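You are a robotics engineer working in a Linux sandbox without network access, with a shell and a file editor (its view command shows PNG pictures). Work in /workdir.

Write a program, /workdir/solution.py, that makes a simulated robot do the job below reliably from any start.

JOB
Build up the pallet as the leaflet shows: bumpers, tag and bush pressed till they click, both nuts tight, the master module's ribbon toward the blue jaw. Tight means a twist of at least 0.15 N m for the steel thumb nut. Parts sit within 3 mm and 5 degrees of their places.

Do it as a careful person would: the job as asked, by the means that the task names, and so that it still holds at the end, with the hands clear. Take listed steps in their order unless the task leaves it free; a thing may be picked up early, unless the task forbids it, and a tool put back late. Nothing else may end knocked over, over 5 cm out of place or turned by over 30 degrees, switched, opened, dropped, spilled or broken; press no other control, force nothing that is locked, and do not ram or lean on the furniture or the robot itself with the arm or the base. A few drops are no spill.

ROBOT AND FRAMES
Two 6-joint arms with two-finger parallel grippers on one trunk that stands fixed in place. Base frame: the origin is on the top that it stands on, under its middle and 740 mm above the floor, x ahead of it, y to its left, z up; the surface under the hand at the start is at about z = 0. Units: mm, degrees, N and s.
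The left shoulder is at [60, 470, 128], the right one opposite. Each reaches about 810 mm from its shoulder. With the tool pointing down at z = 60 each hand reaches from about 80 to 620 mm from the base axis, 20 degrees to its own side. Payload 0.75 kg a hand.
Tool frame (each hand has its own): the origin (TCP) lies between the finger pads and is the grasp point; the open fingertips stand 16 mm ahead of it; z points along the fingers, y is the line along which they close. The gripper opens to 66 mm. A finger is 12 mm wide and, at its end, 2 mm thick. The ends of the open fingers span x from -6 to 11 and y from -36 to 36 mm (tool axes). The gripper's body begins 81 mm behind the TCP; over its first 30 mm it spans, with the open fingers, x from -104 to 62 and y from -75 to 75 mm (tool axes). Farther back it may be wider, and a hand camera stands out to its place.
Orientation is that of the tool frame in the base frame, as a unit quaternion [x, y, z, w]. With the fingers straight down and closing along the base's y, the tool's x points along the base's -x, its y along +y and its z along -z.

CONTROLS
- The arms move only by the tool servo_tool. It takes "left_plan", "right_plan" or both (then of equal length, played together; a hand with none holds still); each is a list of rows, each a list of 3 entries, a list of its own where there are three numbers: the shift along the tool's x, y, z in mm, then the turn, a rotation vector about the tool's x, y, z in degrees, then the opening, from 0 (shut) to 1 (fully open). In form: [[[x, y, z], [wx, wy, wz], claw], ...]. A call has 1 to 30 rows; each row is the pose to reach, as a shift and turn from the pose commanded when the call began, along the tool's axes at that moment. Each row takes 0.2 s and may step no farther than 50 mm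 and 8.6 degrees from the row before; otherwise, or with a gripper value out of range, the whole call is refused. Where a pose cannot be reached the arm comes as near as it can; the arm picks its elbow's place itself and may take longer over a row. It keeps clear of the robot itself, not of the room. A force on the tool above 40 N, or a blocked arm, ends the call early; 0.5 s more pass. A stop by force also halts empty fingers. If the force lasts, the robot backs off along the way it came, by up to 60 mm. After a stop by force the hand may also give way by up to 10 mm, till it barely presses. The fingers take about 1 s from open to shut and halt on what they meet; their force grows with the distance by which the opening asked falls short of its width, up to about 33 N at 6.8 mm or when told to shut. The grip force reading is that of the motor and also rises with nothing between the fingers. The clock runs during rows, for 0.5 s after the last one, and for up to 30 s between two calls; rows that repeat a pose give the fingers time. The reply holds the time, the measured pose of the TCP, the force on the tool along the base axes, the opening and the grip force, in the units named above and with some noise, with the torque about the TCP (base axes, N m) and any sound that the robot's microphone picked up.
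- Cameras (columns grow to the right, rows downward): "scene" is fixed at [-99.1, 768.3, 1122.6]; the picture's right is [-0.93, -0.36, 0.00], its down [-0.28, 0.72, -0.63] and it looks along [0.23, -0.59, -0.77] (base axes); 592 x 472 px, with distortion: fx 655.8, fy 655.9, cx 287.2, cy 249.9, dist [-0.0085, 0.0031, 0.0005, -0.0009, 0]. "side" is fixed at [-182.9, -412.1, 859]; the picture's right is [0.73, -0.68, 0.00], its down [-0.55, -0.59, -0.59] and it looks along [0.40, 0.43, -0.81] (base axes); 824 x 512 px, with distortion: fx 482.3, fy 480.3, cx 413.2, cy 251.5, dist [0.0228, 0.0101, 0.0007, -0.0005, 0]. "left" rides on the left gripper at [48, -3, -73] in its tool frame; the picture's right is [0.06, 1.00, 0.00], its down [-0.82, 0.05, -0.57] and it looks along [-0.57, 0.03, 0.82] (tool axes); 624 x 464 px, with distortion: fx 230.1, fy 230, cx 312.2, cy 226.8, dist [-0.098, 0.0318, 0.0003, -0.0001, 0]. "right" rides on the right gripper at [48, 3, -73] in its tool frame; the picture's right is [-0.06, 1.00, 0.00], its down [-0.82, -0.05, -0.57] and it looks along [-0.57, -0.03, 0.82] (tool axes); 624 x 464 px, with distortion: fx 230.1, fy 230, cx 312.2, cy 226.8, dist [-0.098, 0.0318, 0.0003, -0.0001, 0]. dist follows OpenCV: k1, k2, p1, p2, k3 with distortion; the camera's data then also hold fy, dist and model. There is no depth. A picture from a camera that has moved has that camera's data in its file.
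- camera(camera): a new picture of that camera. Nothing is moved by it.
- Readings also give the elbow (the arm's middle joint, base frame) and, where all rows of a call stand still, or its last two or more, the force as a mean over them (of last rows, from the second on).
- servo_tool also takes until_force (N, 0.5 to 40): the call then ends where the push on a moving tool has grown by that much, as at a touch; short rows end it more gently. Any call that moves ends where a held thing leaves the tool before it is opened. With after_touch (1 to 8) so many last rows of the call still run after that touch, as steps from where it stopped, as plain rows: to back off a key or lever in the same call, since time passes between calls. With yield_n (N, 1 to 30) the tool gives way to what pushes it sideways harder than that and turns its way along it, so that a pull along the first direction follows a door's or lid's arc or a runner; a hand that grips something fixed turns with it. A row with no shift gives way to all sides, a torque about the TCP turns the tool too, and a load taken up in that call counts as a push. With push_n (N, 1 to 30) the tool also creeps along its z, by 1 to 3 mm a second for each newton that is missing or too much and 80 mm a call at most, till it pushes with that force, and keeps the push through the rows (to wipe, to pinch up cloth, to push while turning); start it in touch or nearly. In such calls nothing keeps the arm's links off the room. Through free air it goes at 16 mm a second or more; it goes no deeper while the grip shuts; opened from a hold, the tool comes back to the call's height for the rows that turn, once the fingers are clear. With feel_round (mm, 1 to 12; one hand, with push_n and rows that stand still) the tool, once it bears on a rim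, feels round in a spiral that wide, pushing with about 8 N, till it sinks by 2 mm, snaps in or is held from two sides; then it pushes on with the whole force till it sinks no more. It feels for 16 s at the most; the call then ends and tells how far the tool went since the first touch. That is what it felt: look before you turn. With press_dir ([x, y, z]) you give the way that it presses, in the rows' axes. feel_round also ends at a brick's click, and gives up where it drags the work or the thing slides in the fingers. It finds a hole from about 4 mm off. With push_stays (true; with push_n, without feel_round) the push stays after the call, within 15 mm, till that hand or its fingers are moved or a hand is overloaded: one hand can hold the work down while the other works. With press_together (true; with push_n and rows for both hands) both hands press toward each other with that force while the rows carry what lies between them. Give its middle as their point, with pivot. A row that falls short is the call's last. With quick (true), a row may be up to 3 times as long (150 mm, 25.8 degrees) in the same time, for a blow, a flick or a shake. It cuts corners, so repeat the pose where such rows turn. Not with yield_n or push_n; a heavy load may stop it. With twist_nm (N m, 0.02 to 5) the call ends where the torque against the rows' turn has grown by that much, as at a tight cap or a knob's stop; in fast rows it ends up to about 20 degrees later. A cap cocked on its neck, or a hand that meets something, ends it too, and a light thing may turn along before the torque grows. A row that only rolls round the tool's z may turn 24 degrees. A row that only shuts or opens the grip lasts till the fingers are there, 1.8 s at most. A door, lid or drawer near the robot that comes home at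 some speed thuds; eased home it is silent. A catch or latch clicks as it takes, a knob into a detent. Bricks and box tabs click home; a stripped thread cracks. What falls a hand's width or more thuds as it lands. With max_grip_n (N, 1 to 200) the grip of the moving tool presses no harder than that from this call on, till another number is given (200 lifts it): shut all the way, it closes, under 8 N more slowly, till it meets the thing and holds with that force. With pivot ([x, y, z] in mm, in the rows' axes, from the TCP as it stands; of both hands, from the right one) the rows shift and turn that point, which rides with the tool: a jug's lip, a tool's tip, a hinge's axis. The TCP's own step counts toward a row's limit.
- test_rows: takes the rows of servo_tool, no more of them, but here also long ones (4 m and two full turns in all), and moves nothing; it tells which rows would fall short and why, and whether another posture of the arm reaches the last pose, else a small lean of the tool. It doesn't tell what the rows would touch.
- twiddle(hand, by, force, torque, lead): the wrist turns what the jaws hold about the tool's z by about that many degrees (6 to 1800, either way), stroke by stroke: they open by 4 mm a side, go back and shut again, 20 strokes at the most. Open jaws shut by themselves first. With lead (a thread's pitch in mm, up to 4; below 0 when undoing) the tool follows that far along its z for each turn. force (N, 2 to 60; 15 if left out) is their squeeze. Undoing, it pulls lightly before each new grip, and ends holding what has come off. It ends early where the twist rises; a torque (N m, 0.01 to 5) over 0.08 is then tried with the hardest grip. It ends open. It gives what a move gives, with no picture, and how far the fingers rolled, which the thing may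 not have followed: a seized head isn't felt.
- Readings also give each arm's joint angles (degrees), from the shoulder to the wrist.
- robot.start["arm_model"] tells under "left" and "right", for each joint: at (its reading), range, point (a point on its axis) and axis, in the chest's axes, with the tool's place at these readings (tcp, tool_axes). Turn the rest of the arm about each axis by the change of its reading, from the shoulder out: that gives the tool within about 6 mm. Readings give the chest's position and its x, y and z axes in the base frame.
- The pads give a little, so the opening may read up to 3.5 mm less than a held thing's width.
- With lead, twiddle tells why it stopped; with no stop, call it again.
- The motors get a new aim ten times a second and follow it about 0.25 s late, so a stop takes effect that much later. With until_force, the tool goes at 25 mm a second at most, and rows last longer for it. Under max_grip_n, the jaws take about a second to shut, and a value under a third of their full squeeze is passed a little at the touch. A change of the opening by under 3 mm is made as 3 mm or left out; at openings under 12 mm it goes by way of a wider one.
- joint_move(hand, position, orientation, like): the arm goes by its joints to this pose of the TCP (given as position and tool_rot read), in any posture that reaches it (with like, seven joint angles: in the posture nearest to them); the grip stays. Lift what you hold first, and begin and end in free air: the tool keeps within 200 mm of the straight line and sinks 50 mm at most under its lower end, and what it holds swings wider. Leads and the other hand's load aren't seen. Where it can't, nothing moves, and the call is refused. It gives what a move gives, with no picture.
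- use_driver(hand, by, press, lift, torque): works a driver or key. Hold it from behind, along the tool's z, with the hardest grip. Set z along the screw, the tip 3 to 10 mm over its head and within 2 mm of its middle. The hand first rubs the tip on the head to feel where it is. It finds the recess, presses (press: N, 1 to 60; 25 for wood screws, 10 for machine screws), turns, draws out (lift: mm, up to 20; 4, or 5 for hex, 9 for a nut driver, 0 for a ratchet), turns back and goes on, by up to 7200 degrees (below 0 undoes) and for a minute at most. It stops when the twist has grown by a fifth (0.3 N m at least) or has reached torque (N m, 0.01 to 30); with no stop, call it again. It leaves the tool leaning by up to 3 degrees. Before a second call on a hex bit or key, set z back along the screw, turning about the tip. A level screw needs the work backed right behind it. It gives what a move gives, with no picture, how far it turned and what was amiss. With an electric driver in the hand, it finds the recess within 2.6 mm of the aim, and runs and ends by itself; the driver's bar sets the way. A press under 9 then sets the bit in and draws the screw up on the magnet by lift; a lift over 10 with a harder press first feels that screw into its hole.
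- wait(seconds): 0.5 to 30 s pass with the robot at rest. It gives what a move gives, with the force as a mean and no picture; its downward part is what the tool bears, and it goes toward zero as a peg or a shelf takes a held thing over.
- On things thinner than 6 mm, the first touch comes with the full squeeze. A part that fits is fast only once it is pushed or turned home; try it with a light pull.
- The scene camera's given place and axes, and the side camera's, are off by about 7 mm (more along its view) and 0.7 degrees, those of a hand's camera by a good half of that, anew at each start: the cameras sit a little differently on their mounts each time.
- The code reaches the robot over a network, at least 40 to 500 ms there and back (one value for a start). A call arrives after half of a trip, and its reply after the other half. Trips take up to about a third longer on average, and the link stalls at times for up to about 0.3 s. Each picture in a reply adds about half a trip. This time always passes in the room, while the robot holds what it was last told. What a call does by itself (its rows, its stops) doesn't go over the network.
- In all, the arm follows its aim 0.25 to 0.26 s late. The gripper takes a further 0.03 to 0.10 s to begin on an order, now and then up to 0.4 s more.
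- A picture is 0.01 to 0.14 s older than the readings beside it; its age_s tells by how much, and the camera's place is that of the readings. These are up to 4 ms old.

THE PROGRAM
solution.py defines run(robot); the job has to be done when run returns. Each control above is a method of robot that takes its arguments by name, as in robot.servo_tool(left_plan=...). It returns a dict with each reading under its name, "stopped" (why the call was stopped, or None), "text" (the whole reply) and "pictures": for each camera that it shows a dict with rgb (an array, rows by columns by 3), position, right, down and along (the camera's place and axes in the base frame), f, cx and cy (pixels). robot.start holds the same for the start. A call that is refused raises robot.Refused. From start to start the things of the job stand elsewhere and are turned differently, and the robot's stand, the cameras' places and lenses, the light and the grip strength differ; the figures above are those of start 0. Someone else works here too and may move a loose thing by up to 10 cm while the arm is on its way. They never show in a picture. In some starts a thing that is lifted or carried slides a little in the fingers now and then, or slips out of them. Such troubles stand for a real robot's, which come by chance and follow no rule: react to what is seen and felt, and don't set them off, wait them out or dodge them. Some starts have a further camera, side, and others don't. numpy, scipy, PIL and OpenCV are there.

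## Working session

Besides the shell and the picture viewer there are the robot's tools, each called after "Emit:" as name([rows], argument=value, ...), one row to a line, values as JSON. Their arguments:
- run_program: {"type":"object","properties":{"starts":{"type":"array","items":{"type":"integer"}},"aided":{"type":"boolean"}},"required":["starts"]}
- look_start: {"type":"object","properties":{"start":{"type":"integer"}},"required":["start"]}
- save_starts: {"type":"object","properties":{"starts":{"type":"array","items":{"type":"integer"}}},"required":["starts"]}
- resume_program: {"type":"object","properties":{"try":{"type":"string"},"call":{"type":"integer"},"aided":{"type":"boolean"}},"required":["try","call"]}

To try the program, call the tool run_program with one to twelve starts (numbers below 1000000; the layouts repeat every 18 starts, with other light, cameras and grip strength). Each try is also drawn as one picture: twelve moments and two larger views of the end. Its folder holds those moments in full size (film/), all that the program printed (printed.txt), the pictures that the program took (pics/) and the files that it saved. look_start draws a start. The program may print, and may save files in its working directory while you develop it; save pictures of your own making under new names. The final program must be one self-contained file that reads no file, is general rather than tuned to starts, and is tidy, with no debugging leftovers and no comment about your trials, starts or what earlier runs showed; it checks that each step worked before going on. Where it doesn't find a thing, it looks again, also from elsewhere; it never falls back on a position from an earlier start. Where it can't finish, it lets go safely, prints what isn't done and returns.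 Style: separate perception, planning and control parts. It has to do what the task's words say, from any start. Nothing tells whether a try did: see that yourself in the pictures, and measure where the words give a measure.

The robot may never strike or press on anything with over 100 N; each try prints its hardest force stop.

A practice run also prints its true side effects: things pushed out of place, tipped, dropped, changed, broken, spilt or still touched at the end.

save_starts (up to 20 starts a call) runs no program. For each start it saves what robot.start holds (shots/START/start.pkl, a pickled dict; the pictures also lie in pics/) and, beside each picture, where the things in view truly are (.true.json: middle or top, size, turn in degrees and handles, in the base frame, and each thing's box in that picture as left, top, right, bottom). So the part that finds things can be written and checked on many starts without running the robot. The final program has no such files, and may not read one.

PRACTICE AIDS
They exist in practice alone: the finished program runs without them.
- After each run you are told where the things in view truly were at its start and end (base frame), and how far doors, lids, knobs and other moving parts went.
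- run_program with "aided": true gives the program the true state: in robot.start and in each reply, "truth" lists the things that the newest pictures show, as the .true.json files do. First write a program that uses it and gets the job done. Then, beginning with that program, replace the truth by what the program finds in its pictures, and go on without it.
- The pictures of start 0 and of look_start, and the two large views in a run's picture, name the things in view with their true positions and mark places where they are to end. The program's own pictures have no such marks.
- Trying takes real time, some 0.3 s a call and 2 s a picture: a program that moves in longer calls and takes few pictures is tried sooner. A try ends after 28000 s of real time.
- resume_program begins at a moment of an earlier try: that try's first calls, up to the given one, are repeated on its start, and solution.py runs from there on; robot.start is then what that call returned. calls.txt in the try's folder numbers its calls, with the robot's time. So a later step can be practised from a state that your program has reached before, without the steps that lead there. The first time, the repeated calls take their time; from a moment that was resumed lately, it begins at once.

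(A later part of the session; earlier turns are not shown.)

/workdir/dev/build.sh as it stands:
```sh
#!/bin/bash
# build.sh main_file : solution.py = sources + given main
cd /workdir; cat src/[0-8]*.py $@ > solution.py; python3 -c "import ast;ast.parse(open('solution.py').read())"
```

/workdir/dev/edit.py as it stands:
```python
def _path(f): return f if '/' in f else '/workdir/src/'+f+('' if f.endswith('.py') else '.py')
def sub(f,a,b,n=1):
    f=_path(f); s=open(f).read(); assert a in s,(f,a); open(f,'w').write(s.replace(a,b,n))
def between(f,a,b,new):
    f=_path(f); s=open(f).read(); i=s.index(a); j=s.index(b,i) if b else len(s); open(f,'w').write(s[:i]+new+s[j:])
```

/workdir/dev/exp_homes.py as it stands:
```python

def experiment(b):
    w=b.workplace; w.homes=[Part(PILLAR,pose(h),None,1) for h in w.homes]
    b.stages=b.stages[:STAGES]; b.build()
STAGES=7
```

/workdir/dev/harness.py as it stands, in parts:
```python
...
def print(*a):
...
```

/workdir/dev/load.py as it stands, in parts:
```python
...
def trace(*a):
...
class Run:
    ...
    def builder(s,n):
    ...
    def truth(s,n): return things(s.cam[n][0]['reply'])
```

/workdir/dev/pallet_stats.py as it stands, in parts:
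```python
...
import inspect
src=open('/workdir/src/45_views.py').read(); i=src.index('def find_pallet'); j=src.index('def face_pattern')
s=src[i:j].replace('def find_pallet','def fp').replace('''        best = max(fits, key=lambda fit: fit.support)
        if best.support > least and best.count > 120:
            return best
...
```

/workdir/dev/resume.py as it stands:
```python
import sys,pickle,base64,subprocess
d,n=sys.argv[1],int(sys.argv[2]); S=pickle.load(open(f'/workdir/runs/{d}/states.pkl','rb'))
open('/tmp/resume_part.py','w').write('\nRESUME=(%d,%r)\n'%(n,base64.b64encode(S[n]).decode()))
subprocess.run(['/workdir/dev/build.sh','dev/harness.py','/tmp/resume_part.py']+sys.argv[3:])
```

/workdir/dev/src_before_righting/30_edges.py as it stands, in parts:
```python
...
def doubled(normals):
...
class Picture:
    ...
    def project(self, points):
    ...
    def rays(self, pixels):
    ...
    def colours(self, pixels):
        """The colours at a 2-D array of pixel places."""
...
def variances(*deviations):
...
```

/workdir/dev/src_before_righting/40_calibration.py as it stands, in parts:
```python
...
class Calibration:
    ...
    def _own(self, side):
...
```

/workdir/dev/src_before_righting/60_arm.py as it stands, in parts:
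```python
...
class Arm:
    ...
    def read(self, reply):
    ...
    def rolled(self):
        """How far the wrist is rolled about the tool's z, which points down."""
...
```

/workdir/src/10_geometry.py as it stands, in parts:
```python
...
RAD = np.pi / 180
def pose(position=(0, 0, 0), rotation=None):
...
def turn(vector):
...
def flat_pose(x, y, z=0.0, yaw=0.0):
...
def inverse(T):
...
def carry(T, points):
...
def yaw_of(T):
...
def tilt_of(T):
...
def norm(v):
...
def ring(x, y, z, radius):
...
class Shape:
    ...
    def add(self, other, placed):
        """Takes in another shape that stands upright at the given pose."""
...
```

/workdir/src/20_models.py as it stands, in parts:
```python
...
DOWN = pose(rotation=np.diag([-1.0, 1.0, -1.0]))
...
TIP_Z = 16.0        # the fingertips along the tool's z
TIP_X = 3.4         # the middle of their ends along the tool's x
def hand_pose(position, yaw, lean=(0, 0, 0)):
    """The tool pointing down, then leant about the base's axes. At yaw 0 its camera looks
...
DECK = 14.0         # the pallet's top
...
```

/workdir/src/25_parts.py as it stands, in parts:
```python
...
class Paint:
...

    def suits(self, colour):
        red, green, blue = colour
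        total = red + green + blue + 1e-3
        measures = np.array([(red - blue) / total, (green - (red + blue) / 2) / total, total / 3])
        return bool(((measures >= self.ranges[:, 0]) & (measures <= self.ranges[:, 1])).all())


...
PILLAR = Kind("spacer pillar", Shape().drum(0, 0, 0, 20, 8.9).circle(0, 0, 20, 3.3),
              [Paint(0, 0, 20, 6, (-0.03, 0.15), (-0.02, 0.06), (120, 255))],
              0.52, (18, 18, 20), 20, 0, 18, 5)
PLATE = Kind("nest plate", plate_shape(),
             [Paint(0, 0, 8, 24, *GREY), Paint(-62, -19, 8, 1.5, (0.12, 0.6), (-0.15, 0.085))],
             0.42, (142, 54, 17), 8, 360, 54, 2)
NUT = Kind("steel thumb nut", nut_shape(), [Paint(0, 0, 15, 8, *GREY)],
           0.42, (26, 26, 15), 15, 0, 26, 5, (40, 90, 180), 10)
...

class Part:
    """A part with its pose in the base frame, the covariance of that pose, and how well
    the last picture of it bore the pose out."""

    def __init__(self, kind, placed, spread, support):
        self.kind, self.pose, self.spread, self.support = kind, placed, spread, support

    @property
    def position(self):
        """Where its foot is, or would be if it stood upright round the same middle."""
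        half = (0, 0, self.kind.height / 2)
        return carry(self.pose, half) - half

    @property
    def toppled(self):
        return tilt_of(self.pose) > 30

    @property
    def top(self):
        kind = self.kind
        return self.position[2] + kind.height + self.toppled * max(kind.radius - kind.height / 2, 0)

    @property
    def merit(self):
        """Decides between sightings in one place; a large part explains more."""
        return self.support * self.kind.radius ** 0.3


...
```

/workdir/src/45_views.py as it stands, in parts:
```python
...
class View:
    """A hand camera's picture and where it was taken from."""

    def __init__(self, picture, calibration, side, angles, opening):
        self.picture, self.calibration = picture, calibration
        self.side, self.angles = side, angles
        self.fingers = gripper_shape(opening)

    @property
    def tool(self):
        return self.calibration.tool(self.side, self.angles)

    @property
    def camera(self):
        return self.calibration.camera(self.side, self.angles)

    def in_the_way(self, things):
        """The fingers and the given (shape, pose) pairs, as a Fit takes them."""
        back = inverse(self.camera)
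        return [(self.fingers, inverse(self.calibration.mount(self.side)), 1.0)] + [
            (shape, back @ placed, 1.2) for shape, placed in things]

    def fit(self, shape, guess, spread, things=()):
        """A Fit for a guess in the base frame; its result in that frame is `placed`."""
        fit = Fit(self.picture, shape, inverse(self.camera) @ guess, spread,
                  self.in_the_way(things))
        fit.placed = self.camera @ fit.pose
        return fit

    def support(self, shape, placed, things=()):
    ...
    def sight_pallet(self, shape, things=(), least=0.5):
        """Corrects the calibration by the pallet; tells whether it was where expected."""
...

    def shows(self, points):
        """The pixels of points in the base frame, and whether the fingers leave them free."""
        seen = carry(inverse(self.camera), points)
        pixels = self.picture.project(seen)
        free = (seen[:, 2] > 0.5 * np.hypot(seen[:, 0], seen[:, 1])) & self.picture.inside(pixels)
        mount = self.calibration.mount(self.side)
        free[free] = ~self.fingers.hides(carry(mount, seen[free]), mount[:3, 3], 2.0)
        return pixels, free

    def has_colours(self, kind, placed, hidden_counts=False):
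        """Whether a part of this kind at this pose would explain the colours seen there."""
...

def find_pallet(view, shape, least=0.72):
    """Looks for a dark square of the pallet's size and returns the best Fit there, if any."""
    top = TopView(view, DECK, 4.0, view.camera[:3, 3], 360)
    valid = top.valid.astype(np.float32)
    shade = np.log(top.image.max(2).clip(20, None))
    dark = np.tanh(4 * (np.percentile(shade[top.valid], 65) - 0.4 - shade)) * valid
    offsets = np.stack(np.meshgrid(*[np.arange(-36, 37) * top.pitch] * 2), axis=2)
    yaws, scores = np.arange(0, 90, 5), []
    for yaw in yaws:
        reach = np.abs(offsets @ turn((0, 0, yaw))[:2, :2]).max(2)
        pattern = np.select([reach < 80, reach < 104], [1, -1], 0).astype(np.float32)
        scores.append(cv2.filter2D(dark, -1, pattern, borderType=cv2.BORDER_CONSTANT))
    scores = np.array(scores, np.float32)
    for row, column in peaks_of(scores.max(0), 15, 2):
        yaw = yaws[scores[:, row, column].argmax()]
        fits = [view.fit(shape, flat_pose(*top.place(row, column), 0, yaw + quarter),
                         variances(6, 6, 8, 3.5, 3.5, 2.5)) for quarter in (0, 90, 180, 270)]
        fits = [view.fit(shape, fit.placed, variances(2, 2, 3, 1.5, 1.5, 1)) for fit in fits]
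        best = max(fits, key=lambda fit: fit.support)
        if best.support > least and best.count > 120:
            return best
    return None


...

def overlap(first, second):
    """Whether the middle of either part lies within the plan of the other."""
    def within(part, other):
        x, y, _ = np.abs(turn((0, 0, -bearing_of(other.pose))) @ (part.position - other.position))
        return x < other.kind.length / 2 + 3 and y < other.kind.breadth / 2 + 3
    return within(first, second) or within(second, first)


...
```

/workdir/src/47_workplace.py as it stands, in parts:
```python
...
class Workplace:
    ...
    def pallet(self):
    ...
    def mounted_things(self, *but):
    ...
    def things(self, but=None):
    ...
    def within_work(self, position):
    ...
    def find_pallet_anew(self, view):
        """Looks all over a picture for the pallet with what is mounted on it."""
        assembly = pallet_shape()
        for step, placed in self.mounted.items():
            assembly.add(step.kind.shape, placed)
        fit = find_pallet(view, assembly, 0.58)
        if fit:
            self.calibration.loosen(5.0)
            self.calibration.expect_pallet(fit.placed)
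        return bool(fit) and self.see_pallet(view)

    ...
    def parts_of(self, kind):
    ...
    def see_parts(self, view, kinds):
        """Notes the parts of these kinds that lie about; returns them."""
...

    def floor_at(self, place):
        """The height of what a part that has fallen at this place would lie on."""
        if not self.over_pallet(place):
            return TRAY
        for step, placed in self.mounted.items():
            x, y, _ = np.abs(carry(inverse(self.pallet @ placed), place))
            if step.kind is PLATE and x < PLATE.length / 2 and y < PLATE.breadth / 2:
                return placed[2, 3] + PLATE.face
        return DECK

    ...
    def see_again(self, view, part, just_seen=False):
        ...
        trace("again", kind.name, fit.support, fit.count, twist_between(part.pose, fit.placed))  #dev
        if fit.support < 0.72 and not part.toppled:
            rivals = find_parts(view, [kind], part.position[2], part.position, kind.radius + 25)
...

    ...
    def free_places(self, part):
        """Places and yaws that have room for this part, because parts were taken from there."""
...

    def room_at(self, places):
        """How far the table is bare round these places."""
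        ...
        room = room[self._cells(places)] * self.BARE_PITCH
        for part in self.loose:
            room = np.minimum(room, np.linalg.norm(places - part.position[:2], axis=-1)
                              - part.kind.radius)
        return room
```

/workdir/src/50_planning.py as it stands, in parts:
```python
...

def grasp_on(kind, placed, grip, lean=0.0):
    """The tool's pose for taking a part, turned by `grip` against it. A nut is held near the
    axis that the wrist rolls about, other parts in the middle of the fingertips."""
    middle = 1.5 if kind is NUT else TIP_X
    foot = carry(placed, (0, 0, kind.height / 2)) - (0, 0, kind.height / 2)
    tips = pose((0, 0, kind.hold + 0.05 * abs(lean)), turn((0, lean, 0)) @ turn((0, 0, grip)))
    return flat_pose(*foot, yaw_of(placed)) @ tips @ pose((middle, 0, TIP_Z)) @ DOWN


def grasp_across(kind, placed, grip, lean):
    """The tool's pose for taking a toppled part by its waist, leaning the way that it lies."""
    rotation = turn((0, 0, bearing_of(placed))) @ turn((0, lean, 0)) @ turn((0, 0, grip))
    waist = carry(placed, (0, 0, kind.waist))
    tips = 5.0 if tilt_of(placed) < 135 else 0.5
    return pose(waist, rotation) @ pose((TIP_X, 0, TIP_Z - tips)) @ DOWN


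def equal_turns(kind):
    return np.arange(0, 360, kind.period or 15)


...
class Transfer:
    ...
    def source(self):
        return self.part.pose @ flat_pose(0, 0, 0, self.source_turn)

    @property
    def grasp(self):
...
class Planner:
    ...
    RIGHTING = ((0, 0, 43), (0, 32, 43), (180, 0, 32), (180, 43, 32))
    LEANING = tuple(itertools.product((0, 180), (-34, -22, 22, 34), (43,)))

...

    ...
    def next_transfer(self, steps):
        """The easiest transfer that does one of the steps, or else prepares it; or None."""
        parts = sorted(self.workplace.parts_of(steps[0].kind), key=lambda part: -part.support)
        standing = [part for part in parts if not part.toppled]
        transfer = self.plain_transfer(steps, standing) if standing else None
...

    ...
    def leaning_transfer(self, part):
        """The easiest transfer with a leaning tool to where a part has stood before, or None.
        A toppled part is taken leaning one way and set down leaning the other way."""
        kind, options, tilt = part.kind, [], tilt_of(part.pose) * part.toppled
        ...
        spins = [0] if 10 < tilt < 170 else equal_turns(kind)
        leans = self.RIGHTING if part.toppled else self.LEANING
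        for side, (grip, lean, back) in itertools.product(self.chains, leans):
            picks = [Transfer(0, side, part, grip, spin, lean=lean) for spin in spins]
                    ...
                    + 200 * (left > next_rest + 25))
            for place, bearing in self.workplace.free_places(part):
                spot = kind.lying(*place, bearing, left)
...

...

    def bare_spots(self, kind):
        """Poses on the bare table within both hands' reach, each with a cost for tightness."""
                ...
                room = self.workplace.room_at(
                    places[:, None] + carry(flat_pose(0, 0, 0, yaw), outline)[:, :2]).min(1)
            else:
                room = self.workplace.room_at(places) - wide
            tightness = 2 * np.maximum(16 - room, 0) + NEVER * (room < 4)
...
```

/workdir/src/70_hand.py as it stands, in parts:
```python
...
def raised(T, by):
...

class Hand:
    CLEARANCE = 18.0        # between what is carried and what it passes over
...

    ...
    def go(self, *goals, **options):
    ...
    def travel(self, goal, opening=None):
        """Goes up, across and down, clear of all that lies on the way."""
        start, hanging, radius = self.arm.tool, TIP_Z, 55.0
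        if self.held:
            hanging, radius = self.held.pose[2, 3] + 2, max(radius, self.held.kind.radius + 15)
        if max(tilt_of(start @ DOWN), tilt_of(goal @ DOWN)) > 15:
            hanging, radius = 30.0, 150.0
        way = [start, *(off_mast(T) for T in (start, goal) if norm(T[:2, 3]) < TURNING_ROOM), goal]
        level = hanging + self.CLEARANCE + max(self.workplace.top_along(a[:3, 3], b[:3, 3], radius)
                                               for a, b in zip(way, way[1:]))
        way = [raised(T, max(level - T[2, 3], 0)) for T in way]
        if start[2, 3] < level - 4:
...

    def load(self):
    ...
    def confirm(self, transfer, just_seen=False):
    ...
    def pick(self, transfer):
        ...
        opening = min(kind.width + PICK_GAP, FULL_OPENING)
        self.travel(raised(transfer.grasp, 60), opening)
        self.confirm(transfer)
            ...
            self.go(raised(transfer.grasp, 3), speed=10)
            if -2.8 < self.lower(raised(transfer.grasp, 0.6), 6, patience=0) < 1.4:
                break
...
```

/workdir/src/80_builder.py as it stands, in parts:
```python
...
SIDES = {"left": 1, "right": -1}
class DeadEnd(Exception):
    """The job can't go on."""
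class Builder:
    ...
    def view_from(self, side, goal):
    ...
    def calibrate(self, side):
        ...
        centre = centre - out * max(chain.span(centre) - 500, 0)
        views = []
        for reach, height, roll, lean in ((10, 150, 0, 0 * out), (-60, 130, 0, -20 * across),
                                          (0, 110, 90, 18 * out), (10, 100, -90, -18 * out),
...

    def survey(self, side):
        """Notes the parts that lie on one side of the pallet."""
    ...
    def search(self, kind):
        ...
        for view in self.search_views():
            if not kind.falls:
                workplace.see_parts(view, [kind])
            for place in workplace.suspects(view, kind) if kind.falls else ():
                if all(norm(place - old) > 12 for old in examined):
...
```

```bash
cd /workdir && cat > /tmp/e.py <<'E'
exec(open('/workdir/dev/edit.py').read())
sub('45_views','def find_pallet(view, shape, least=0.72):','def find_pallet(view, shape):')
sub('45_views','if best.support > least and best.count > 120:','if best.count * (best.support - 0.45) > 45:')
sub('47_workplace','find_pallet(view, assembly, 0.58)','find_pallet(view, assembly)')
between('80_builder','        views = []\n        for reach','    def survey(','''        shape, seen, missed = self.workplace.base_shape, [], []
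        for reach, height, roll, lean in ((10, 150, 0, 0 * out), (-60, 130, 0, -20 * across),
                                          (0, 110, 90, 18 * out), (10, 100, -90, -18 * out),
                                          (-20, 100, 150 * SIDES[side], 5 * across)):
            view = self.view_from(side, hand_pose(centre + reach * out + height * up,
                                                  heading + roll, lean))
            found = seen and view.sight_pallet(shape) or view.seek_pallet(shape)
            (seen if found else missed).append(view)
        seen += [view for view in missed if seen and view.sight_pallet(shape)]
        trace("calibrated", side, len(seen), self.calibration._own(side), self.calibration.values[-3:])  #dev
        if len(seen) < 3:
            raise DeadEnd("the {} hand doesn't see the pallet".format(side))
        return seen

''')
sub('45_views','''    def shows(self, points):''','''    def seek_pallet(self, shape):
        """The same for a calibration that may still be far off."""
        fit = find_pallet(self, shape)
        if fit:
            self.calibration.add(self.side, self.angles, fit)
        return bool(fit)

    def shows(self, points):''')
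E
python3 /tmp/e.py; awk '{print $1,$2}' runs/034_start44/calls.txt | awk 'NR>1{d=$2-p; if(d>8) print $1,d} {p=$2}' | tr '\n' ';'; echo; tail -2 runs/034_start44/calls.txt; cat > dev/summ.py <<'E'
import sys,re,glob,numpy as np
for d in sorted(glob.glob('/workdir/runs/'+sys.argv[1]+'*')):
    L=[l.rstrip() for l in open(d+'/trace.txt') if l[0].isdigit()]
    seg=[(int(l.split()[0]),l) for l in L if '=====' in l]+[(int(L[-1].split()[0]),'')]
    out=[]
    for (a,l),(b,_) in zip(seg,seg[1:]):
        name=re.sub(r'\d+ ===== (.)\w+ ','\\1:',l); name=re.sub(r'\[.*','',name).replace(' at ','').replace('steel thumb ','').replace('corner ','').replace('(relay','relay')
        n=b-a; lim=75 if 'finish' in l and 'nut' in l else 55
        if n>lim: out.append('%s %d@%d'%(name,n,a))
    print(d.split('/')[-1],'relays',sum('relay' in l for _,l in seg),'presses',sum('finish' in l and 'nut' not in l for _,l in seg),out)
E
python3 dev/summ.py 034
```

```text
42 9.2;575 8.7;581 9.7;588 10.4;595 9.9;612 9.9;673 9.5;692 8.7;707 8.7;
909 1658.4 s servo_tool
910 1661.7 s servo_tool
034_start35 relays 3 presses 1 []
034_start36 relays 0 presses 2 []
034_start37 relays 0 presses 0 []
034_start38 relays 3 presses 2 ['r:spacer pillar(-58, 0)  58@286', 'l:nest plate(0, 0)  102@402']
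034_start39 relays 4 presses 1 ['l:nest plate(0, 0)  60@357']
034_start40 relays 3 presses 2 ['r:finish nut(-58, 0) 78@544']
034_start41 relays 0 presses 1 ['r:finish nut(58, 0) 77@495', 'r:jaw block(19.25, 0)  66@597']
034_start42 relays 5 presses 1 []
034_start43 relays 4 presses 1 []
034_start44 relays 7 presses 4 ['r:switch target(26, -58)  66@208', 'l:finish nut(58, 0) 76@655']
034_start45 relays 0 presses 2 []
034_start46 relays 2 presses 1 ['l:finish nut(58, 0) 80@443']
```

```bash
cd /workdir && python3 dev/tr.py 034_start38 402 505 centre,press | cut -c1-330; python3 dev/tr.py 034_start46 330 420 centre,press,low,still | cut -c1-200 | head -24
```

```text
402 at seat ((.88 55 [-.6 -.5 1.5 0 -.1 0]) (.89 59 [-.8 -.6 2.5 0 -.3 0]))
402 TRUTH [-2.3 -2.8] (14.00 34.00) 0 121.00
402 ===== left nest plate at (0, 0) [251.3 256.4 4] 11.82
406 again nest plate .69 256 [-.6 .6 -2.3 -.4 -.4 -.2]
408 again nest plate .56 270 [.6 .1 .1 .3 0 -.1]
409 low .2 -.8 2.6 .3 L0 | .3 .4 .2 .4 L1
411 closed 53.40 [.5 .5 .3 -.1 .1 -.4]
414 held (.83 .82) 260 [1 .1 .7 -.2 .4 -.2]
417 still .84 .83
417 low .1 .7 5.5 .2 L-0 | .2 -.6 3.4 .1 L0 | -.3 .6 -.6 .1 L0 | -.3 .6 16.7 .1 L0 | .1 0 15.2 .1 L1 | .4 -.5 13.2 -.1 L3 | .4 -.8 12.9 -.1 L3 | .3 -.5 10.8 0 L3 | .4 -.7 10.4 0 L8 | .4 -.6 10.4 0 L8 | .4 -.6 10.4 0 L8 | .3 -.3 10.3 0 L8 | .3 -.1 10.1 0 L9 | .4 0 10.1 0 L9 | .4 0 10 0 L10 | .4 .1 10 0 L10 | .4 .1 10 0 L9 | .4 0 
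435 seated  plate [.3 0 4]
441 still .21 .83
441 held (.85 .85) 267 [1.2 .1 .9 .1 -2.4 -.2]
441 low .5 -.6 10 -.2 L0 | .4 -.3 8.3 -.3 L1 | -.3 1.1 5 .1 L0 | -.6 1 5.1 .1 L2 | -.6 .7 5.4 .1 L2 | -.3 -.4 5.8 .1 L3 | -.3 -.5 5.7 0 L5 | .4 -.6 4.3 -.2 L5 | .3 -.5 2.7 -.2 L4 | .3 -.4 2 -.2 L4 | .3 -.6 1 0 L7 | .3 -.6 1 0 L5 | .3 -.6 .9 0 L7 | .2 -.6 .9 0 L5 | .2 -.6 .8 0 L6 | .2 -.6 18.1 0 L6 | -.2 .1 16 0 L3 | -.2 -.3 15.3
474 seated  plate [0 .2 4.3]
481 still .45 .85
481 held (.83 .84) 264 [1.1 .1 .9 0 -1.2 -.1]
481 low 1.2 -.4 9 .1 L0 | -.2 .2 6.7 -.1 L0 | -.9 -.9 6.1 -.1 L1 | -.6 .7 2.6 -.2 L1 | -.5 .7 2.5 -.1 L2 | 0 .2 2.8 0 L2 | .4 -.2 2.9 .1 L3 | .5 -.6 3 .1 L4 | .8 -.6 .5 0 L3 | .4 .7 -4.6 0 L1 | .4 .7 12.7 0 L1 | .3 .3 11.9 0 L3 | .3 .3 11.7 0 L3 | .4 0 11.8 0 L4 | .4 -.6 11.6 0 L5 | .5 -.6 10 0 L3 | 0 .8 6.5 .1 L2 | -.4 .6 6.4 0
500 seated  plate [-.4 -.4 .4]
504 at seat ((.96 234 [.7 -.4 .4 .2 0 0]) (.96 234 [.7 -.4 .4 .2 0 0]))
504 TRUTH [-1.9 -4.9] (34.00 51.00) 0 -90.00
504 ===== right steel thumb nut at (-58, 0) [264.9 -306.5 .4] 12.61
334 held (.63 .63) 110 [-.3 0 .7 .1 -1.2 0]
344 ===== left spacer pillar at (-58, 0) [141.9 -80.2 .1] 12.19
349 again spacer pillar .93 69 [-.2 1 1.2 -.2 .6 0]
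351 again spacer pillar .85 99 [-.1 -.4 -.1 0 .2 0]
354 closed 16.70 [-.6 -.3 .7 -.2 -.3 0]
357 held (.73 .75) 101 [-.9 0 .1 -.4 -.9 0]
375 seated pillar [0 0 .3]
379 at seat ((.93 59 [.5 .2 .9 .2 .3 0]) (.95 59 [.6 .2 1.4 .3 .5 0]))
379 TRUTH [-1.9 -3.5] (14.00 34.00) 0 -92.00
379 ===== left nest plate at (0, 0) [332.6 348.3 3.6] 10.07
384 again nest plate .65 239 [-1.3 -2.2 -.8 0 -.1 .1]
386 again nest plate .65 274 [.3 -.1 .2 -.1 -.1 0]
389 closed 53.30 [1 .3 .6 .2 .1 -.4]
391 REPLY servo_tool {'stopped': 'stopped in row 6 (left hand): the held thing left the tool; the commanded pose is now the measured one'}
391 PRINT Trying again: the nest plate slipped out of the fingers
393 found (( plate .69))
393 ===== left nest plate at (0, 0) [304.9 264.9 5.3] 11.23
395 again nest plate .78 260 [.3 -.9 .1 .2 -.8 -.3]
397 again nest plate .77 282 [.1 -.4 .2 .1 .1 0]
400 closed 53.30 [-.3 -1.2 .7 .1 -.1 0]
403 held (.85 .86) 269 [-.2 0 -4.5 -.1 -1.8 -.1]
415 seated  plate [-.2 .1 0]
419 at seat ((.94 229 [-.2 -.3 .1 .1 .1 -.1]) (.94 229 [-.2 -.3 .1 .1 .1 -.1]))
419 TRUTH [-2.9 -3.7] (34.00 51.00) 0 -90.00
```

```bash
cd /workdir && grep -n "def edge_field" -B8 -A16 src/30_edges.py; grep -n "def doubled" -A6 src/*.py; sed -n '/^class Fit/,$p' src/30_edges.py; sed -n 1,88p src/10_geometry.py
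```

```text
1-
2-
3-# ======================================================================================
4-# Perception: pictures, and fitting shapes to their edges
5-# ======================================================================================
6-
7:def edge_field(image, blur, half_contrast=12.0):
8-    """The edges of a colour image as vectors at twice the angle of their normals. Their
9-    length nears 1 for all edges that are well above the given contrast."""
10-    dx, dy = (cv2.Sobel(image, cv2.CV_32F, k, 1 - k, scale=1 / 8) for k in (1, 0))
11-    xx, yy, xy = ((a * b).sum(2) for a, b in ((dx, dx), (dy, dy), (dx, dy)))
12-    field = np.dstack([xx - yy, 2 * xy]) / (xx + yy + half_contrast ** 2)[:, :, None]
13-    return cv2.GaussianBlur(field, (0, 0), blur)
14-
15-
16-def doubled(normals):
17-    x, y = normals.T
18-    return np.c_[x * x - y * y, 2 * x * y]
19-
20-
21-class Picture:
22-    """A picture with its lens. Camera axes: x to the right, y down, z along the view."""
23-
src/30_edges.py:16:def doubled(normals):
src/30_edges.py-17-    x, y = normals.T
src/30_edges.py-18-    return np.c_[x * x - y * y, 2 * x * y]
src/30_edges.py-19-
src/30_edges.py-20-
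src/30_edges.py-21-class Picture:
src/30_edges.py-22-    """A picture with its lens. Camera axes: x to the right, y down, z along the view."""
class Fit:
    """The pose of a shape in the camera's axes that best suits the picture and a first guess.
    `spread` is the covariance of the guess, as a twist in the shape's axes."""

    FEWEST = 12

    def __init__(self, picture, shape, guess, spread, others=()):
        self.pose, self.information = guess, np.zeros((6, 6))
        self.support, self.count = 0.0, 0
        self.outline = None
        trust = np.linalg.inv(spread)
        if not self._search(picture, shape, spread, others):
            return
        for width in (1.6, 1.0, 0.7, 0.55):
            outline = Outline(picture, shape, self.pose, others, 2 + 2 * width)
            if outline.count < self.FEWEST:
                return
            self.information, pull = outline.evidence(width)
            pull += trust @ twist_between(self.pose, guess)
            self.pose = nudged(self.pose, np.linalg.solve(self.information + trust, pull))
        self.outline = Outline(picture, shape, self.pose, others, 3)
        self.support, self.count = self.outline.support(), self.outline.count
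        self.spread = np.linalg.inv(self.information + trust)
        moved = twist_between(guess, self.pose)
        self.surprise = float(np.sqrt(moved @ trust @ moved))

    def _search(self, picture, shape, spread, others):
        """Tries many poses about the guess, in ever narrower rounds."""
        draws = np.random.default_rng(0).normal(size=(2500, 6))
        draws[0] = 0
        root = np.linalg.cholesky(spread)
        for scale in (1.2, 0.5, 0.22, 0.1):
            outline = Outline(picture, shape, self.pose, others, 1, 3.5)
            if outline.count < self.FEWEST / 2:
                return False
            wander = scale * np.sqrt(((outline.jacobian @ root) ** 2).sum(1).mean())
            if wander < 0.6:
                break
            field = cv2.GaussianBlur(picture.edges, (0, 0), max(0.3, wander / 7))
            twists = scale * draws @ root.T
            pixels = outline.pixels + (twists @ outline.flow.reshape(-1, 6).T).reshape(
                len(twists), -1, 2)
            found = cv2.remap(field, pixels.astype(np.float32), None, cv2.INTER_LINEAR)
            merit = found.reshape(len(twists), -1) @ doubled(outline.normals).ravel()
            merit *= 1 - 0.006 * scale ** 2 * (draws ** 2).sum(1)
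            self.pose = nudged(self.pose, twists[merit.argmax()])
        return True


def variances(*deviations):
    return np.diag(np.square(np.array(deviations, float)))
import itertools

import cv2
import numpy as np
from scipy.spatial import ConvexHull
from scipy.spatial.transform import Rotation

# ======================================================================================
# Geometry. A pose is a 4 x 4 matrix, a twist is (shift in mm, turn in degrees).
# ======================================================================================

RAD = np.pi / 180


def pose(position=(0, 0, 0), rotation=None):
    T = np.eye(4)
    T[:3, 3] = position
    if rotation is not None:
        T[:3, :3] = rotation
    return T


def turn(vector):
    return cv2.Rodrigues(np.asarray(vector, float) * RAD)[0]


def turn_vector(rotation):
    return Rotation.from_matrix(rotation).as_rotvec(degrees=True)


def flat_pose(x, y, z=0.0, yaw=0.0):
    return pose((x, y, z), turn((0, 0, yaw)))


def inverse(T):
    return pose(-T[:3, :3].T @ T[:3, 3], T[:3, :3].T)


def carry(T, points):
    return np.asarray(points, float) @ T[:3, :3].T + T[:3, 3]


def nudged(T, twist):
    """The pose shifted along and turned about its own axes."""
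    return T @ pose(twist[:3], turn(twist[3:]))


def twist_between(A, B):
    """The twist in A's axes that takes A to B."""
    D = inverse(A) @ B
    return np.r_[D[:3, 3], turn_vector(D[:3, :3])]


def cross_matrix(v):
    return np.array([[0, -v[2], v[1]], [v[2], 0, -v[0]], [-v[1], v[0], 0]])


def twist_map(T):
    """Takes a twist in T's own axes to the same motion in the axes that T is given in."""
    R = T[:3, :3]
    return np.block([[R, cross_matrix(T[:3, 3]) @ R * RAD], [np.zeros((3, 3)), R]])


def yaw_of(T):
    return np.arctan2(T[1, 0] - T[0, 1], T[0, 0] + T[1, 1]) / RAD


def bearing_of(T):
    """The yaw of a pose that may be tilted by any angle about its y."""
    return np.arctan2(-T[0, 1], T[1, 1]) / RAD


def tilt_of(T):
    return np.arccos(np.clip(T[2, 2], -1, 1)) / RAD


def wrap(angle, period=360.0):
    return (angle + period / 2) % period - period / 2


def norm(v):
    return float(np.linalg.norm(v))


def ring(x, y, z, radius):
    angle = np.arange(12) * np.pi / 6
    return np.c_[x + radius * np.cos(angle), y + radius * np.sin(angle), np.full(12, z)]
```

```bash
cd /workdir && cat > /tmp/e.py <<'E'
exec(open('/workdir/dev/edit.py').read())
between('25_parts','    def suits(self','GREY =','''    def suits(self, colours):
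        red, green, blue = np.moveaxis(colours, -1, 0)
        total = red + green + blue + 1e-3
        measures = np.stack([(red - blue) / total, (green - (red + blue) / 2) / total, total / 3], -1)
        return ((measures >= self.ranges[:, 0]) & (measures <= self.ranges[:, 1])).all(-1)


''')
between('25_parts','    @property\n    def toppled','    @property\n    def merit','''    @property
    def askew(self):
        return tilt_of(self.pose) > ASKEW

    @property
    def toppled(self):
        return tilt_of(self.pose) > 30 and bool(self.kind.falls)

    @property
    def top(self):
        half = np.array([self.kind.length, self.kind.breadth, self.kind.height]) / 2
        return self.position[2] + half[2] + np.abs(self.pose[2, :3]) @ half

''')
sub('25_parts','''class Part:''','''ASKEW = 6.0         # a part that is tilted by more than this isn't taken for upright


class Part:''')
sub('45_views','''def overlap(first''','''def dots_in(view):
    """Rays, in the base frame, to patches that may be the dot on the nest plate."""
    picture, (face, dot) = view.picture, PLATE.paints
    mask = dot.suits(picture.smooth).astype(np.uint8)
    for (*_, width, height, area), middle in zip(*cv2.connectedComponentsWithStats(mask)[2:]):
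        about = middle + ring(0, 0, 0, 0.75)[:, :2] * (width, height)
        ray = view.camera[:3, :3] @ picture.rays(middle)[0]
        if (12 < area < 1500 and area > 0.5 * width * height and ray[2] < -0.5 * norm(ray)
                and face.suits(picture.colours(about[None])).mean() > 0.7):
            yield ray


def slants_about(view, dot):
    """The nest plate's poses with its dot at a place whose outline suits the picture best,
    one for either way that it may be rolled."""
    origin = pose(-PLATE.paints[1].spots.mean(0))
    corners = carry(origin, [(i * PLATE.length / 2, j * PLATE.breadth / 2, PLATE.face)
                             for i, j in ((1, 1), (-1, 1), (-1, -1), (1, -1), (1, 1))])
    outline = np.linspace(corners[:-1], corners[1:], 7, axis=1).reshape(-1, 3)
    field = cv2.GaussianBlur(view.picture.edges, (0, 0), 2.5)
    for rolls in (range(-60, 1, 10), range(0, 61, 10)):
        turns = list(itertools.product(range(0, 360, 3), range(-24, 25, 6), rolls))
        rotations = Rotation.from_euler("ZYX", turns, degrees=True).as_matrix()
        points = dot + (rotations @ outline.T).transpose(0, 2, 1).reshape(-1, 3)
        pixels = view.picture.project(carry(inverse(view.camera), points)).reshape(-1, 7, 2)
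        along = doubled(np.diff(pixels, axis=1).reshape(-1, 2))
        along /= np.linalg.norm(along, axis=1, keepdims=True) + 1e-9
        middles = ((pixels[:, 1:] + pixels[:, :-1]) / 2).astype(np.float32)
        found = cv2.remap(field, middles.reshape(len(turns), -1, 2), None, cv2.INTER_LINEAR)
        merit = -(found * along.reshape(found.shape)).sum((1, 2))
        yield pose(dot, rotations[merit.argmax()]) @ origin


def find_plate(view, things):
    """The nest plate at whatever slant and height it lies, or None."""
    eye = view.camera[:3, 3]
    fits = [view.fit(PLATE.shape, guess, variances(3, 3, 5, 5, 4, 2), things)
            for ray in dots_in(view) for height in range(10, 80, 11)
            for guess in slants_about(view, eye + ray * (height - eye[2]) / ray[2])]
    fits = sorted(fits, key=lambda fit: -fit.support)[:3]
    fits = [view.fit(PLATE.shape, fit.placed, variances(1, 1, 3, 4, 2, 1), things) for fit in fits]
    trace("plate", [(f.support, f.count, f.placed[:3, 3], tilt_of(f.placed)) for f in fits])  #dev
    return max([Part(PLATE, fit.placed, fit.spread, fit.support) for fit in fits
                if fit.support > 0.55 and fit.count > 150 and view.has_colours(PLATE, fit.placed)],
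               key=lambda part: part.support, default=None)


def overlap(first''')
E
python3 /tmp/e.py; cat > /tmp/q.py <<'E'
exec(open('/workdir/dev/load.py').read())
VERBOSE=True
R=Run('031_start33'); b=R.builder(374); w=b.workplace
print(w.pallet[:3,3])
for n in [k for k in R.cam if 372<k<420]:
    v,_=R.view(n,b); t0=time.time(); nd=len(list(dots_in(v))); p=find_plate(v,w.things()[1:])
    print(n,nd,'%.1fs'%(time.time()-t0),p and (p.position,round(yaw_of(p.pose)),round(tilt_of(p.pose))))
E
OMP_NUM_THREADS=1 timeout 500 python3 /tmp/q.py
```

```text
[276.34 -99.12   0.  ]
plate ((0.95 118 [542.1 -26.4 -42.1] 37.39) (0.87 305 [260.3 -90.1 34.1] 48.37) (0.87 305 [260.3 -90.1 34.1] 48.37))
374 5 8.6s (array([253.96, -90.05,  31.25]), -91, 48)
plate ((0.81 280 [260.1 -89.9 33.7] 48.06) (0.81 280 [260.1 -89.9 33.7] 48.07) (0.81 289 [260.4 -91.0 41.2] 51.23))
376 4 7.0s (array([253.77, -90.98,  38.06]), -91, 51)
plate 
379 0 0.0s None
plate 
381 0 0.0s None
plate 
383 0 0.0s None
plate ((0.67 13 [443.8 -9.0 37.0] 49.08) (0.72 30 [436.0 6.3 40.3] 47.94) (0.44 23 [462.4 8.1 103.8] 44.77))
385 1 1.0s None
plate ((0.92 63 [256.5 -87.7 36.9] 49.36) (0.91 61 [258.6 -90.7 31.2] 48.02) (0.81 61 [261.8 -96.5 22.1] 46.39))
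387 1 1.6s None
plate 
389 0 0.0s None
plate 
391 0 0.0s None
plate 
393 0 0.0s None
plate 
395 0 0.0s None
plate ((0.62 20 [480.1 -164.5 -3.0] 47.05) (0.78 39 [471.2 -154.6 6.6] 46.28) (0.75 48 [430.0 -119.5 59.2] 45.98))
397 5 7.7s None
plate ((0.86 163 [260.3 -90.7 34.0] 47.78) (0.86 163 [260.3 -90.7 34.0] 47.79) (0.86 163 [260.3 -90.7 34.0] 47.78))
399 4 6.0s None
plate ((0.86 75 [533.6 -126.4 -29.9] 34.37) (0.81 68 [518.9 -122.3 -19.9] 34.44) (0.80 59 [513.9 -13.6 -17.8] 34.77))
401 4 5.3s None
plate ((0.86 118 [501.9 -183.9 -13.1] 45.48) (0.80 248 [259.0 -91.2 24.8] 46.08) (0.81 121 [511.8 -122.0 -24.5] 45.37))
404 9 14.0s None
plate ((0.94 179 [260.0 -90.0 34.3] 48.79) (0.93 179 [260.0 -90.0 34.3] 48.79) (0.93 179 [260.1 -90.0 34.3] 48.77))
406 3 4.7s None
plate ((0.84 91 [508.9 -191.5 -11.2] 34.51) (0.76 62 [509.1 -177.9 -11.2] 34.19) (0.81 88 [526.4 -189.6 -23.0] 34.64))
408 2 3.1s None
plate 
410 0 0.1s None
plate ((0.94 90 [259.7 -89.8 33.7] 48.71) (0.93 90 [259.3 -90.7 34.6] 48.60) (0.74 110 [231.7 -71.1 6.5] 71.76))
412 2 3.5s None
plate ((0.26 32 [231.9 -40.3 38.6] 25.23) (0.29 196 [306.5 -256.1 81.2] 19.27) (0.28 61 [217.6 -67.8 -31.6] 51.52))
414 2 2.9s None
plate 
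416 0 0.0s None
plate 
418 0 0.0s None
```

```bash
cd /workdir && cat > /tmp/e.py <<'E'
exec(open('/workdir/dev/edit.py').read())
between('45_views','def dots_in(','def slants_about(','''def dots_in(view):
    """Places, at about the pallet's height, of patches that may be the nest plate's dot."""
    picture, eye, (face, dot) = view.picture, view.camera[:3, 3], PLATE.paints
    mask = dot.suits(picture.smooth).astype(np.uint8)
    for (*_, width, height, area), middle in zip(*cv2.connectedComponentsWithStats(mask)[2:]):
        about = middle + ring(0, 0, 0, 0.75)[:, :2] * (width, height)
        ray = view.camera[:3, :3] @ picture.rays(middle)[0]
        if (12 < area < 1500 and area > 0.5 * width * height and ray[2] < -0.5 * norm(ray)
                and face.suits(picture.colours(about[None])).mean() > 0.7):
            yield eye + ray * (DECK - eye[2]) / ray[2]


''')
between('45_views','def find_plate(','def overlap(first','''def find_plate(view, dot, things):
    """The nest plate at whatever slant and height, with its dot in line with a place; or None."""
    def score(fit):
        return fit.count * (fit.support - 0.45)

    eye = view.camera[:3, 3]
    fits = [view.fit(PLATE.shape, guess, variances(3, 3, 5, 5, 4, 2), things)
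            for height in range(10, 80, 11)
            for guess in slants_about(view, eye + (dot - eye) * (eye[2] - height) / (eye - dot)[2])]
    best = max((view.fit(PLATE.shape, fit.placed, variances(1, 1, 3, 4, 2, 1), things)
                for fit in sorted(fits, key=score)[-3:]), key=score)
    trace("plate", best.support, best.count, best.placed[:3, 3], tilt_of(best.placed))  #dev
    if score(best) > 35 and view.has_colours(PLATE, best.placed):
        return Part(PLATE, best.placed, variances(2, 2, 3, 2, 1.5, 1), best.support)
    return None


''')
sub('47_workplace','''    def floor_at(self''','''    def see_plate(self, view):
        """Looks for the nest plate, which may have fallen askew, even onto the pallet."""
        others = [part for part in self.loose if part.kind is not PLATE]
        found = [find_plate(view, dot, self.mounted_things())
                 for dot in dots_in(view) if self.within_work(dot)]
        found = [part for part in found if part] or self.see_parts(view, [PLATE])
        self.loose = others + sorted(found, key=lambda part: part.support)[-1:]

    def floor_at(self''')
sub('47_workplace','if fit.support < 0.72 and not part.toppled:','if fit.support < 0.72 and not part.askew:')
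sub('47_workplace','''    def room_at(self, places):''','''    def room_at(self, places, but=None):''')
sub('47_workplace','''        for part in self.loose:
            room = np.minimum(room, np.linalg.norm(places - part.position[:2], axis=-1)
                              - part.kind.radius)
''','''        for part in self.loose:
            if part is not but:
                room = np.minimum(room, np.linalg.norm(places - part.position[:2], axis=-1)
                                  - part.kind.radius)
''')
sub('80_builder','''            if not kind.falls:
                workplace.see_parts(view, [kind])
''','''            if kind is PLATE:
                workplace.see_plate(view)
            elif not kind.falls:
                workplace.see_parts(view, [kind])
''')
between('50_planning','def grasp_on(','def grasp_across(','''def grasp_on(kind, placed, grip, lean=0.0):
    """The tool's pose for taking a part, turned by `grip` against it. A nut is held near the
    axis that the wrist rolls about, other parts in the middle of the fingertips."""
    if tilt_of(placed) <= ASKEW:
        half = (0, 0, kind.height / 2)
        placed = flat_pose(*carry(placed, half) - half, yaw_of(placed))
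    tips = pose((0, 0, kind.hold + 0.05 * abs(lean)), turn((0, lean, 0)) @ turn((0, 0, grip)))
    return placed @ tips @ pose((1.5 if kind is NUT else TIP_X, 0, TIP_Z)) @ DOWN


def less_steep(part):
    """The pose that the fingers square up to if a part is steeply rolled: turned back about
    its lower edge, as far as the grip still holds."""
    roll = np.arctan2(*part.pose[2, 1:3]) / RAD
    edge = pose((0, -np.sign(roll) * part.kind.width / 2, part.kind.face / 2))
    back = -np.sign(roll) * np.clip(abs(roll) - 20, 0, 22)
    return part.pose @ edge @ pose(rotation=turn((back, 0, 0))) @ inverse(edge)


''')
sub('50_planning','''        return self.part.pose @ flat_pose(0, 0, 0, self.source_turn)
''','''        placed = self.part.pose if self.part.toppled else less_steep(self.part)
        return placed @ flat_pose(0, 0, 0, self.source_turn)
''')
sub('50_planning','standing = [part for part in parts if not part.toppled]','standing = [part for part in parts if not part.askew]')
sub('50_planning','''(-34, -22, 22, 34), (43,)))''','''(-34, -22, 0, 22, 34), (43,)))''')
sub('50_planning','''        """The easiest transfer with a leaning tool to where a part has stood before, or None.
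        A toppled part is taken leaning one way and set down leaning the other way."""''','''        """The easiest transfer with a leaning tool to a free place, or None. A toppled part
        is taken leaning one way and set down leaning the other way."""''')
sub('50_planning','''        leans = self.RIGHTING if part.toppled else self.LEANING
''','''        leans, places = self.RIGHTING, self.workplace.free_places(part)
        if not part.toppled:
            leans = self.LEANING
            places += [(spot[:3, 3], yaw_of(spot) + angle) for spot, tightness
                       in self.bare_spots(kind, part) if tightness < 20
                       for angle in range(0, 360, 180 if kind.period else 60)]
''')
sub('50_planning','for place, bearing in self.workplace.free_places(part):','for place, bearing in places:')
sub('50_planning','def bare_spots(self, kind):','def bare_spots(self, kind, leaving=None):')
sub('50_planning','''                    places[:, None] + carry(flat_pose(0, 0, 0, yaw), outline)[:, :2]).min(1)''','''                    places[:, None] + carry(flat_pose(0, 0, 0, yaw), outline)[:, :2], leaving).min(1)''')
sub('50_planning','self.workplace.room_at(places) - wide','self.workplace.room_at(places, leaving) - wide')
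sub('70_hand','''class Hand:''','''def backed(tool, by):
    return tool @ pose((0, 0, -by))


class Hand:''')
between('70_hand','        start, hanging, radius = self.arm.tool','        way = [start,','''        start, hanging, radius = self.arm.tool, TIP_Z, 55.0
        lean = max(tilt_of(start @ DOWN), tilt_of(goal @ DOWN))
        if self.held:
            size = self.held.kind.radius
            hanging = self.held.pose[2, 3] + 2 + size * np.sin(lean * RAD)
            radius = max(radius, size + 15)
        if lean > 15:
            hanging, radius = max(hanging, 30), 150.0
''')
between('70_hand','        self.travel(raised(transfer.grasp, 60)','            if -2.8 <','''        self.travel(backed(transfer.grasp, 60), opening)
        self.confirm(transfer)
        self.go(backed(transfer.grasp, min(part.top + TIP_Z + 8 - transfer.grasp[2, 3], 35)))
        self.confirm(transfer, just_seen=True)
        for _ in range(4):
            self.go(backed(transfer.grasp, 3), speed=10)
''')
E
python3 /tmp/e.py; cat > /tmp/q.py <<'E'
exec(open('/workdir/dev/load.py').read())
VERBOSE=True
R=Run('031_start33'); b=R.builder(374); w=b.workplace
w.homes=[Part(PILLAR,pose(h),None,1) for h in w.homes]
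v,_=R.view(374,b); t0=time.time(); w.see_plate(v); print(time.time()-t0)
p=w.parts_of(PLATE)[0]; print(p.position,p.top,tilt_of(less_steep(p)),less_steep(p))
t0=time.time(); t=b.planner.next_transfer(b.stages[5]); print(time.time()-t0)
print(t.side,t.cost,t.grip,t.lean,t.source_turn,t.spot,t.grasp,sep='\n')
E
OMP_NUM_THREADS=1 timeout 500 python3 /tmp/q.py
```

```text
plate 0.87 305 [260.3 -90.1 34.1] 48.35
2.165065050125122
[253.96 -90.05  31.21] 65.58336976999335 26.34592465610516 [[ -0.01   0.9   -0.44 265.35]
 [ -1.    -0.01   0.01 -90.21]
 [  0.     0.44   0.9   24.94]
 [  0.     0.     0.     1.  ]]
0.8664205074310303
left
74.73225454979956
0
0
0
[[  0.97  -0.26   0.   342.  ]
 [  0.26   0.97   0.    32.  ]
 [  0.     0.     1.     0.  ]
 [  0.     0.     0.     1.  ]]
[[  0.01   0.9    0.44 257.31]
 [  1.    -0.01  -0.01 -93.49]
 [ -0.     0.44  -0.9   41.07]
 [  0.     0.     0.     1.  ]]
```

```bash
cd /workdir && sed -i 's/^STAGES=7/STAGES=6/' dev/exp_homes.py && python3 dev/resume.py 031_start33 372 dev/exp_homes.py
```

```text
(no output)
```

Emit:
resume_program(try="031_start33", call=372, aided=true)

```text
start 33: the program ran to its end; ended at 786 s after 115 calls; force stops 0; side effects: none; picture: runs/035_start33/film.png
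truly, at the start (base frame, mm): switch target middle [249.0, -308.0, 10.0], turned 19.0 degrees; spacer pillar middle [197.0, 246.0, 14.0], turned -69.0 degrees; spacer pillar middle [301.0, -465.0, 14.0], turned -71.0 degrees; nest plate middle [281.0, 203.0, 13.0], turned -69.0 degrees; nest insert middle [317.0, -301.0, 11.0], turned -71.0 degrees; jaw block middle [339.0, -368.0, 15.0], turned -71.0 degrees; master module middle [361.0, -431.0, 18.0], turned 109.0 degrees; lens sleeve middle [244.0, 125.0, 16.0], turned -69.0 degrees; corner bumper middle [136.0, 223.0, 11.0], turned -69.0 degrees; corner bumper middle [240.0, -485.0, 11.0], turned -71.0 degrees; corner bumper middle [157.0, 169.0, 11.0], turned -69.0 degrees; corner bumper middle [221.0, -430.0, 11.0], turned -71.0 degrees; steel thumb nut middle [219.0, 190.0, 12.0], turned -69.0 degrees; steel thumb nut middle [282.0, -408.0, 12.0], turned -71.0 degrees; data tag middle [179.0, 111.0, 11.0], turned -69.0 degrees; sleeve bush middle [201.0, -372.0, 11.0], turned -71.0 degrees
truly, at the end (base frame, mm): switch target middle [221.0, -124.0, 20.0], turned -91.0 degrees; spacer pillar middle [281.0, -40.0, 24.0], turned -77.0 degrees; spacer pillar middle [278.0, -156.0, 24.0], turned -76.0 degrees; nest plate middle [264.0, -85.0, 42.0], turned -91.0 degrees; nest insert middle [317.0, -301.0, 11.0], turned -71.0 degrees; jaw block middle [339.0, -368.0, 15.0], turned -71.0 degrees; master module middle [361.0, -431.0, 18.0], turned 109.0 degrees; lens sleeve middle [244.0, 125.0, 16.0], turned -69.0 degrees; corner bumper middle [214.0, -31.0, 21.0], turned -86.0 degrees; corner bumper middle [344.0, -165.0, 21.0], turned -88.0 degrees; corner bumper middle [346.0, -33.0, 21.0], turned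 -85.0 degrees; corner bumper middle [212.0, -163.0, 21.0], turned 136.0 degrees; steel thumb nut middle [219.0, 190.0, 12.0], turned -69.0 degrees; steel thumb nut middle [282.0, -408.0, 12.0], turned -71.0 degrees; data tag middle [221.0, -71.0, 21.0], turned -63.0 degrees; sleeve bush middle [337.0, -99.0, 21.0], turned -88.0 degrees
Trying again: the fingers didn't close on the nest plate
Giving up a nest plate is missing
done 9
```

```bash
cd /workdir && python3 dev/tr.py 035_start33 372 430 centre,press,still,found | cut -c1-330 | head -40; python3 dev/calls.py 035_start33 376 392;  cat > /tmp/q.py <<'E'
exec(open('/workdir/dev/load.py').read())
R=Run('035_start33')
for n in [k for k in R.cam if k<400]:
    print(n,[(t['centre'],t['yaw'],t['tilt'],t['foot_top_z']) for t in R.truth(n) if 'plate' in t['name']])
E
python3 /tmp/q.py
```

```text
374 plate .87 305 [260.1 -90 34.2] 48.38
374 ===== left (relay [342 32]) [253.7 -89.9 31.4] 76.63
378 again nest plate .90 346 [1.6 1.5 -.2 -.2 0 -.1]
380 again nest plate .87 375 [0 -.3 .6 .2 0 -.1]
381 low -4.6 -2.3 5.3 .1 L0 | -4.3 -2.8 2.1 .1 L7 | -4.1 -2.8 2.3 .1 L0 | -4.1 -2.6 2.3 0 L1 | -4.1 -2.8 2.4 -.4 L6 | -3.7 -1 2.5 .1 L0 | -3.7 -1.2 2.4 -.1 L3 | -3.2 -1.7 2.4 -.7 L5 | -2.7 -1 2.4 -.1 L0 | -2.7 -.8 2.5 -.1 L2 | -2.5 -.8 2.5 -.2 L4 | -2.2 -.8 2.5 -.4 L5
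393 closed 12.20 [3 .1 -.8 .5 .2 .4]
394 PRINT Trying again: the fingers didn't close on the nest plate
397 plate .93 187 [297.5 -80.1 11.6] 65.22
399 plate .66 141 [289.6 39.7 16.1] 57.47
407 plate .74 52 [201.5 25.1 40.1] 54.29
409 plate .77 47 [282.5 -95.4 19.7] 72.45
419 plate .77 177 [254.7 -85.4 39] 14.36
419 plate .92 216 [274.2 -81.1 33.3] 86.10
421 plate .83 138 [274 -84.1 40.6] 77.22
423 plate .81 126 [274.9 -84.8 38.8] 76.52
426 plate .54 160 [295.4 18.1 11.5] 41.09
426 plate .71 146 [296.1 28 30.3] 49.56
428 plate .62 172 [267.6 -73.1 -19.1] 65.42
376 22 [74.4 -527.3 57.7] 1.00  at [0.0 0.0 0.0] bear 1 F [-2.2 18.4 -4.0] w 65.5  
377 3 [-0.5 7.2 -14.7] 1.00  at [-0.9 0.4 -5.3] bear -3 F [2.9 -20.0 2.5] w 65.5  
379 3 [-0.8 -10.1 49.4] 1.00  at [12.5 -3.2 -30.0] bear 4 F [-1.6 10.0 1.5] w 65.5  
381 5 [4.2 -4.4 34.0] 1.00  at [21.7 -4.8 -52.5] bear 5 F [-0.3 -6.3 5.8] w 65.2  
382 1 [2.3 3.0 4.3] 1.00  at [22.0 -5.3 -55.7] bear 11 F [-1.3 -17.3 14.1] w 65.2  
383 3 [-2.5 2.6 -6.1] 1.00  at [22.2 -5.2 -55.5] bear 2 F [-1.7 -4.2 3.0] w 65.5  
384 1 [2.6 2.5 4.2] 1.00  at [22.2 -5.1 -55.4] bear 3 F [-1.5 -19.0 6.5] w 65.5  
385 1 [2.7 2.4 4.1] 1.00  at [22.2 -5.2 -55.3] bear 8 F [-3.2 -19.7 11.6] w 65.5  
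386 3 [-3.3 -3.3 -7.3] 1.00  at [22.6 -3.4 -55.2] bear 2 F [-2.8 5.6 0.7] w 65.5  
387 1 [0.9 2.1 4.0] 1.00  at [22.6 -3.6 -55.3] bear 5 F [-3.4 -7.5 6.0] w 65.5  
388 1 [1.2 2.6 3.0] 1.00  at [23.1 -4.1 -55.3] bear 7 F [-5.3 -8.2 8.1] w 65.5  
389 3 [-3.2 9.9 -29.5] 1.00  at [23.6 -3.4 -55.3] bear -7 F [0.0 -15.3 -4.1] w 65.9  
390 1 [1.0 1.2 3.5] 1.00  at [23.6 -3.3 -55.2] bear -4 F [-0.2 -22.4 -0.5] w 65.9  
391 1 [0.9 1.6 2.9] 1.00  at [23.8 -3.3 -55.2] bear -3 F [-1.3 -22.6 0.9] w 65.9  
392 1 [0.9 1.7 2.1] 1.00  at [24.1 -3.3 -55.2] bear -2 F [-1.7 -23.2 2.2] w 65.9  
374 [([252.0, -91.0, 40.0], -90.0, 48, [14.0, 66.0])]
378 [([252.0, -91.0, 40.0], -90.0, 48, [14.0, 66.0])]
380 [([252.0, -91.0, 40.0], -90.0, 48, [14.0, 66.0])]
397 [([264.0, -85.0, 42.0], -91.0, 77, [14.0, 70.0])]
399 [([264.0, -85.0, 42.0], -91.0, 77, [14.0, 70.0])]
```

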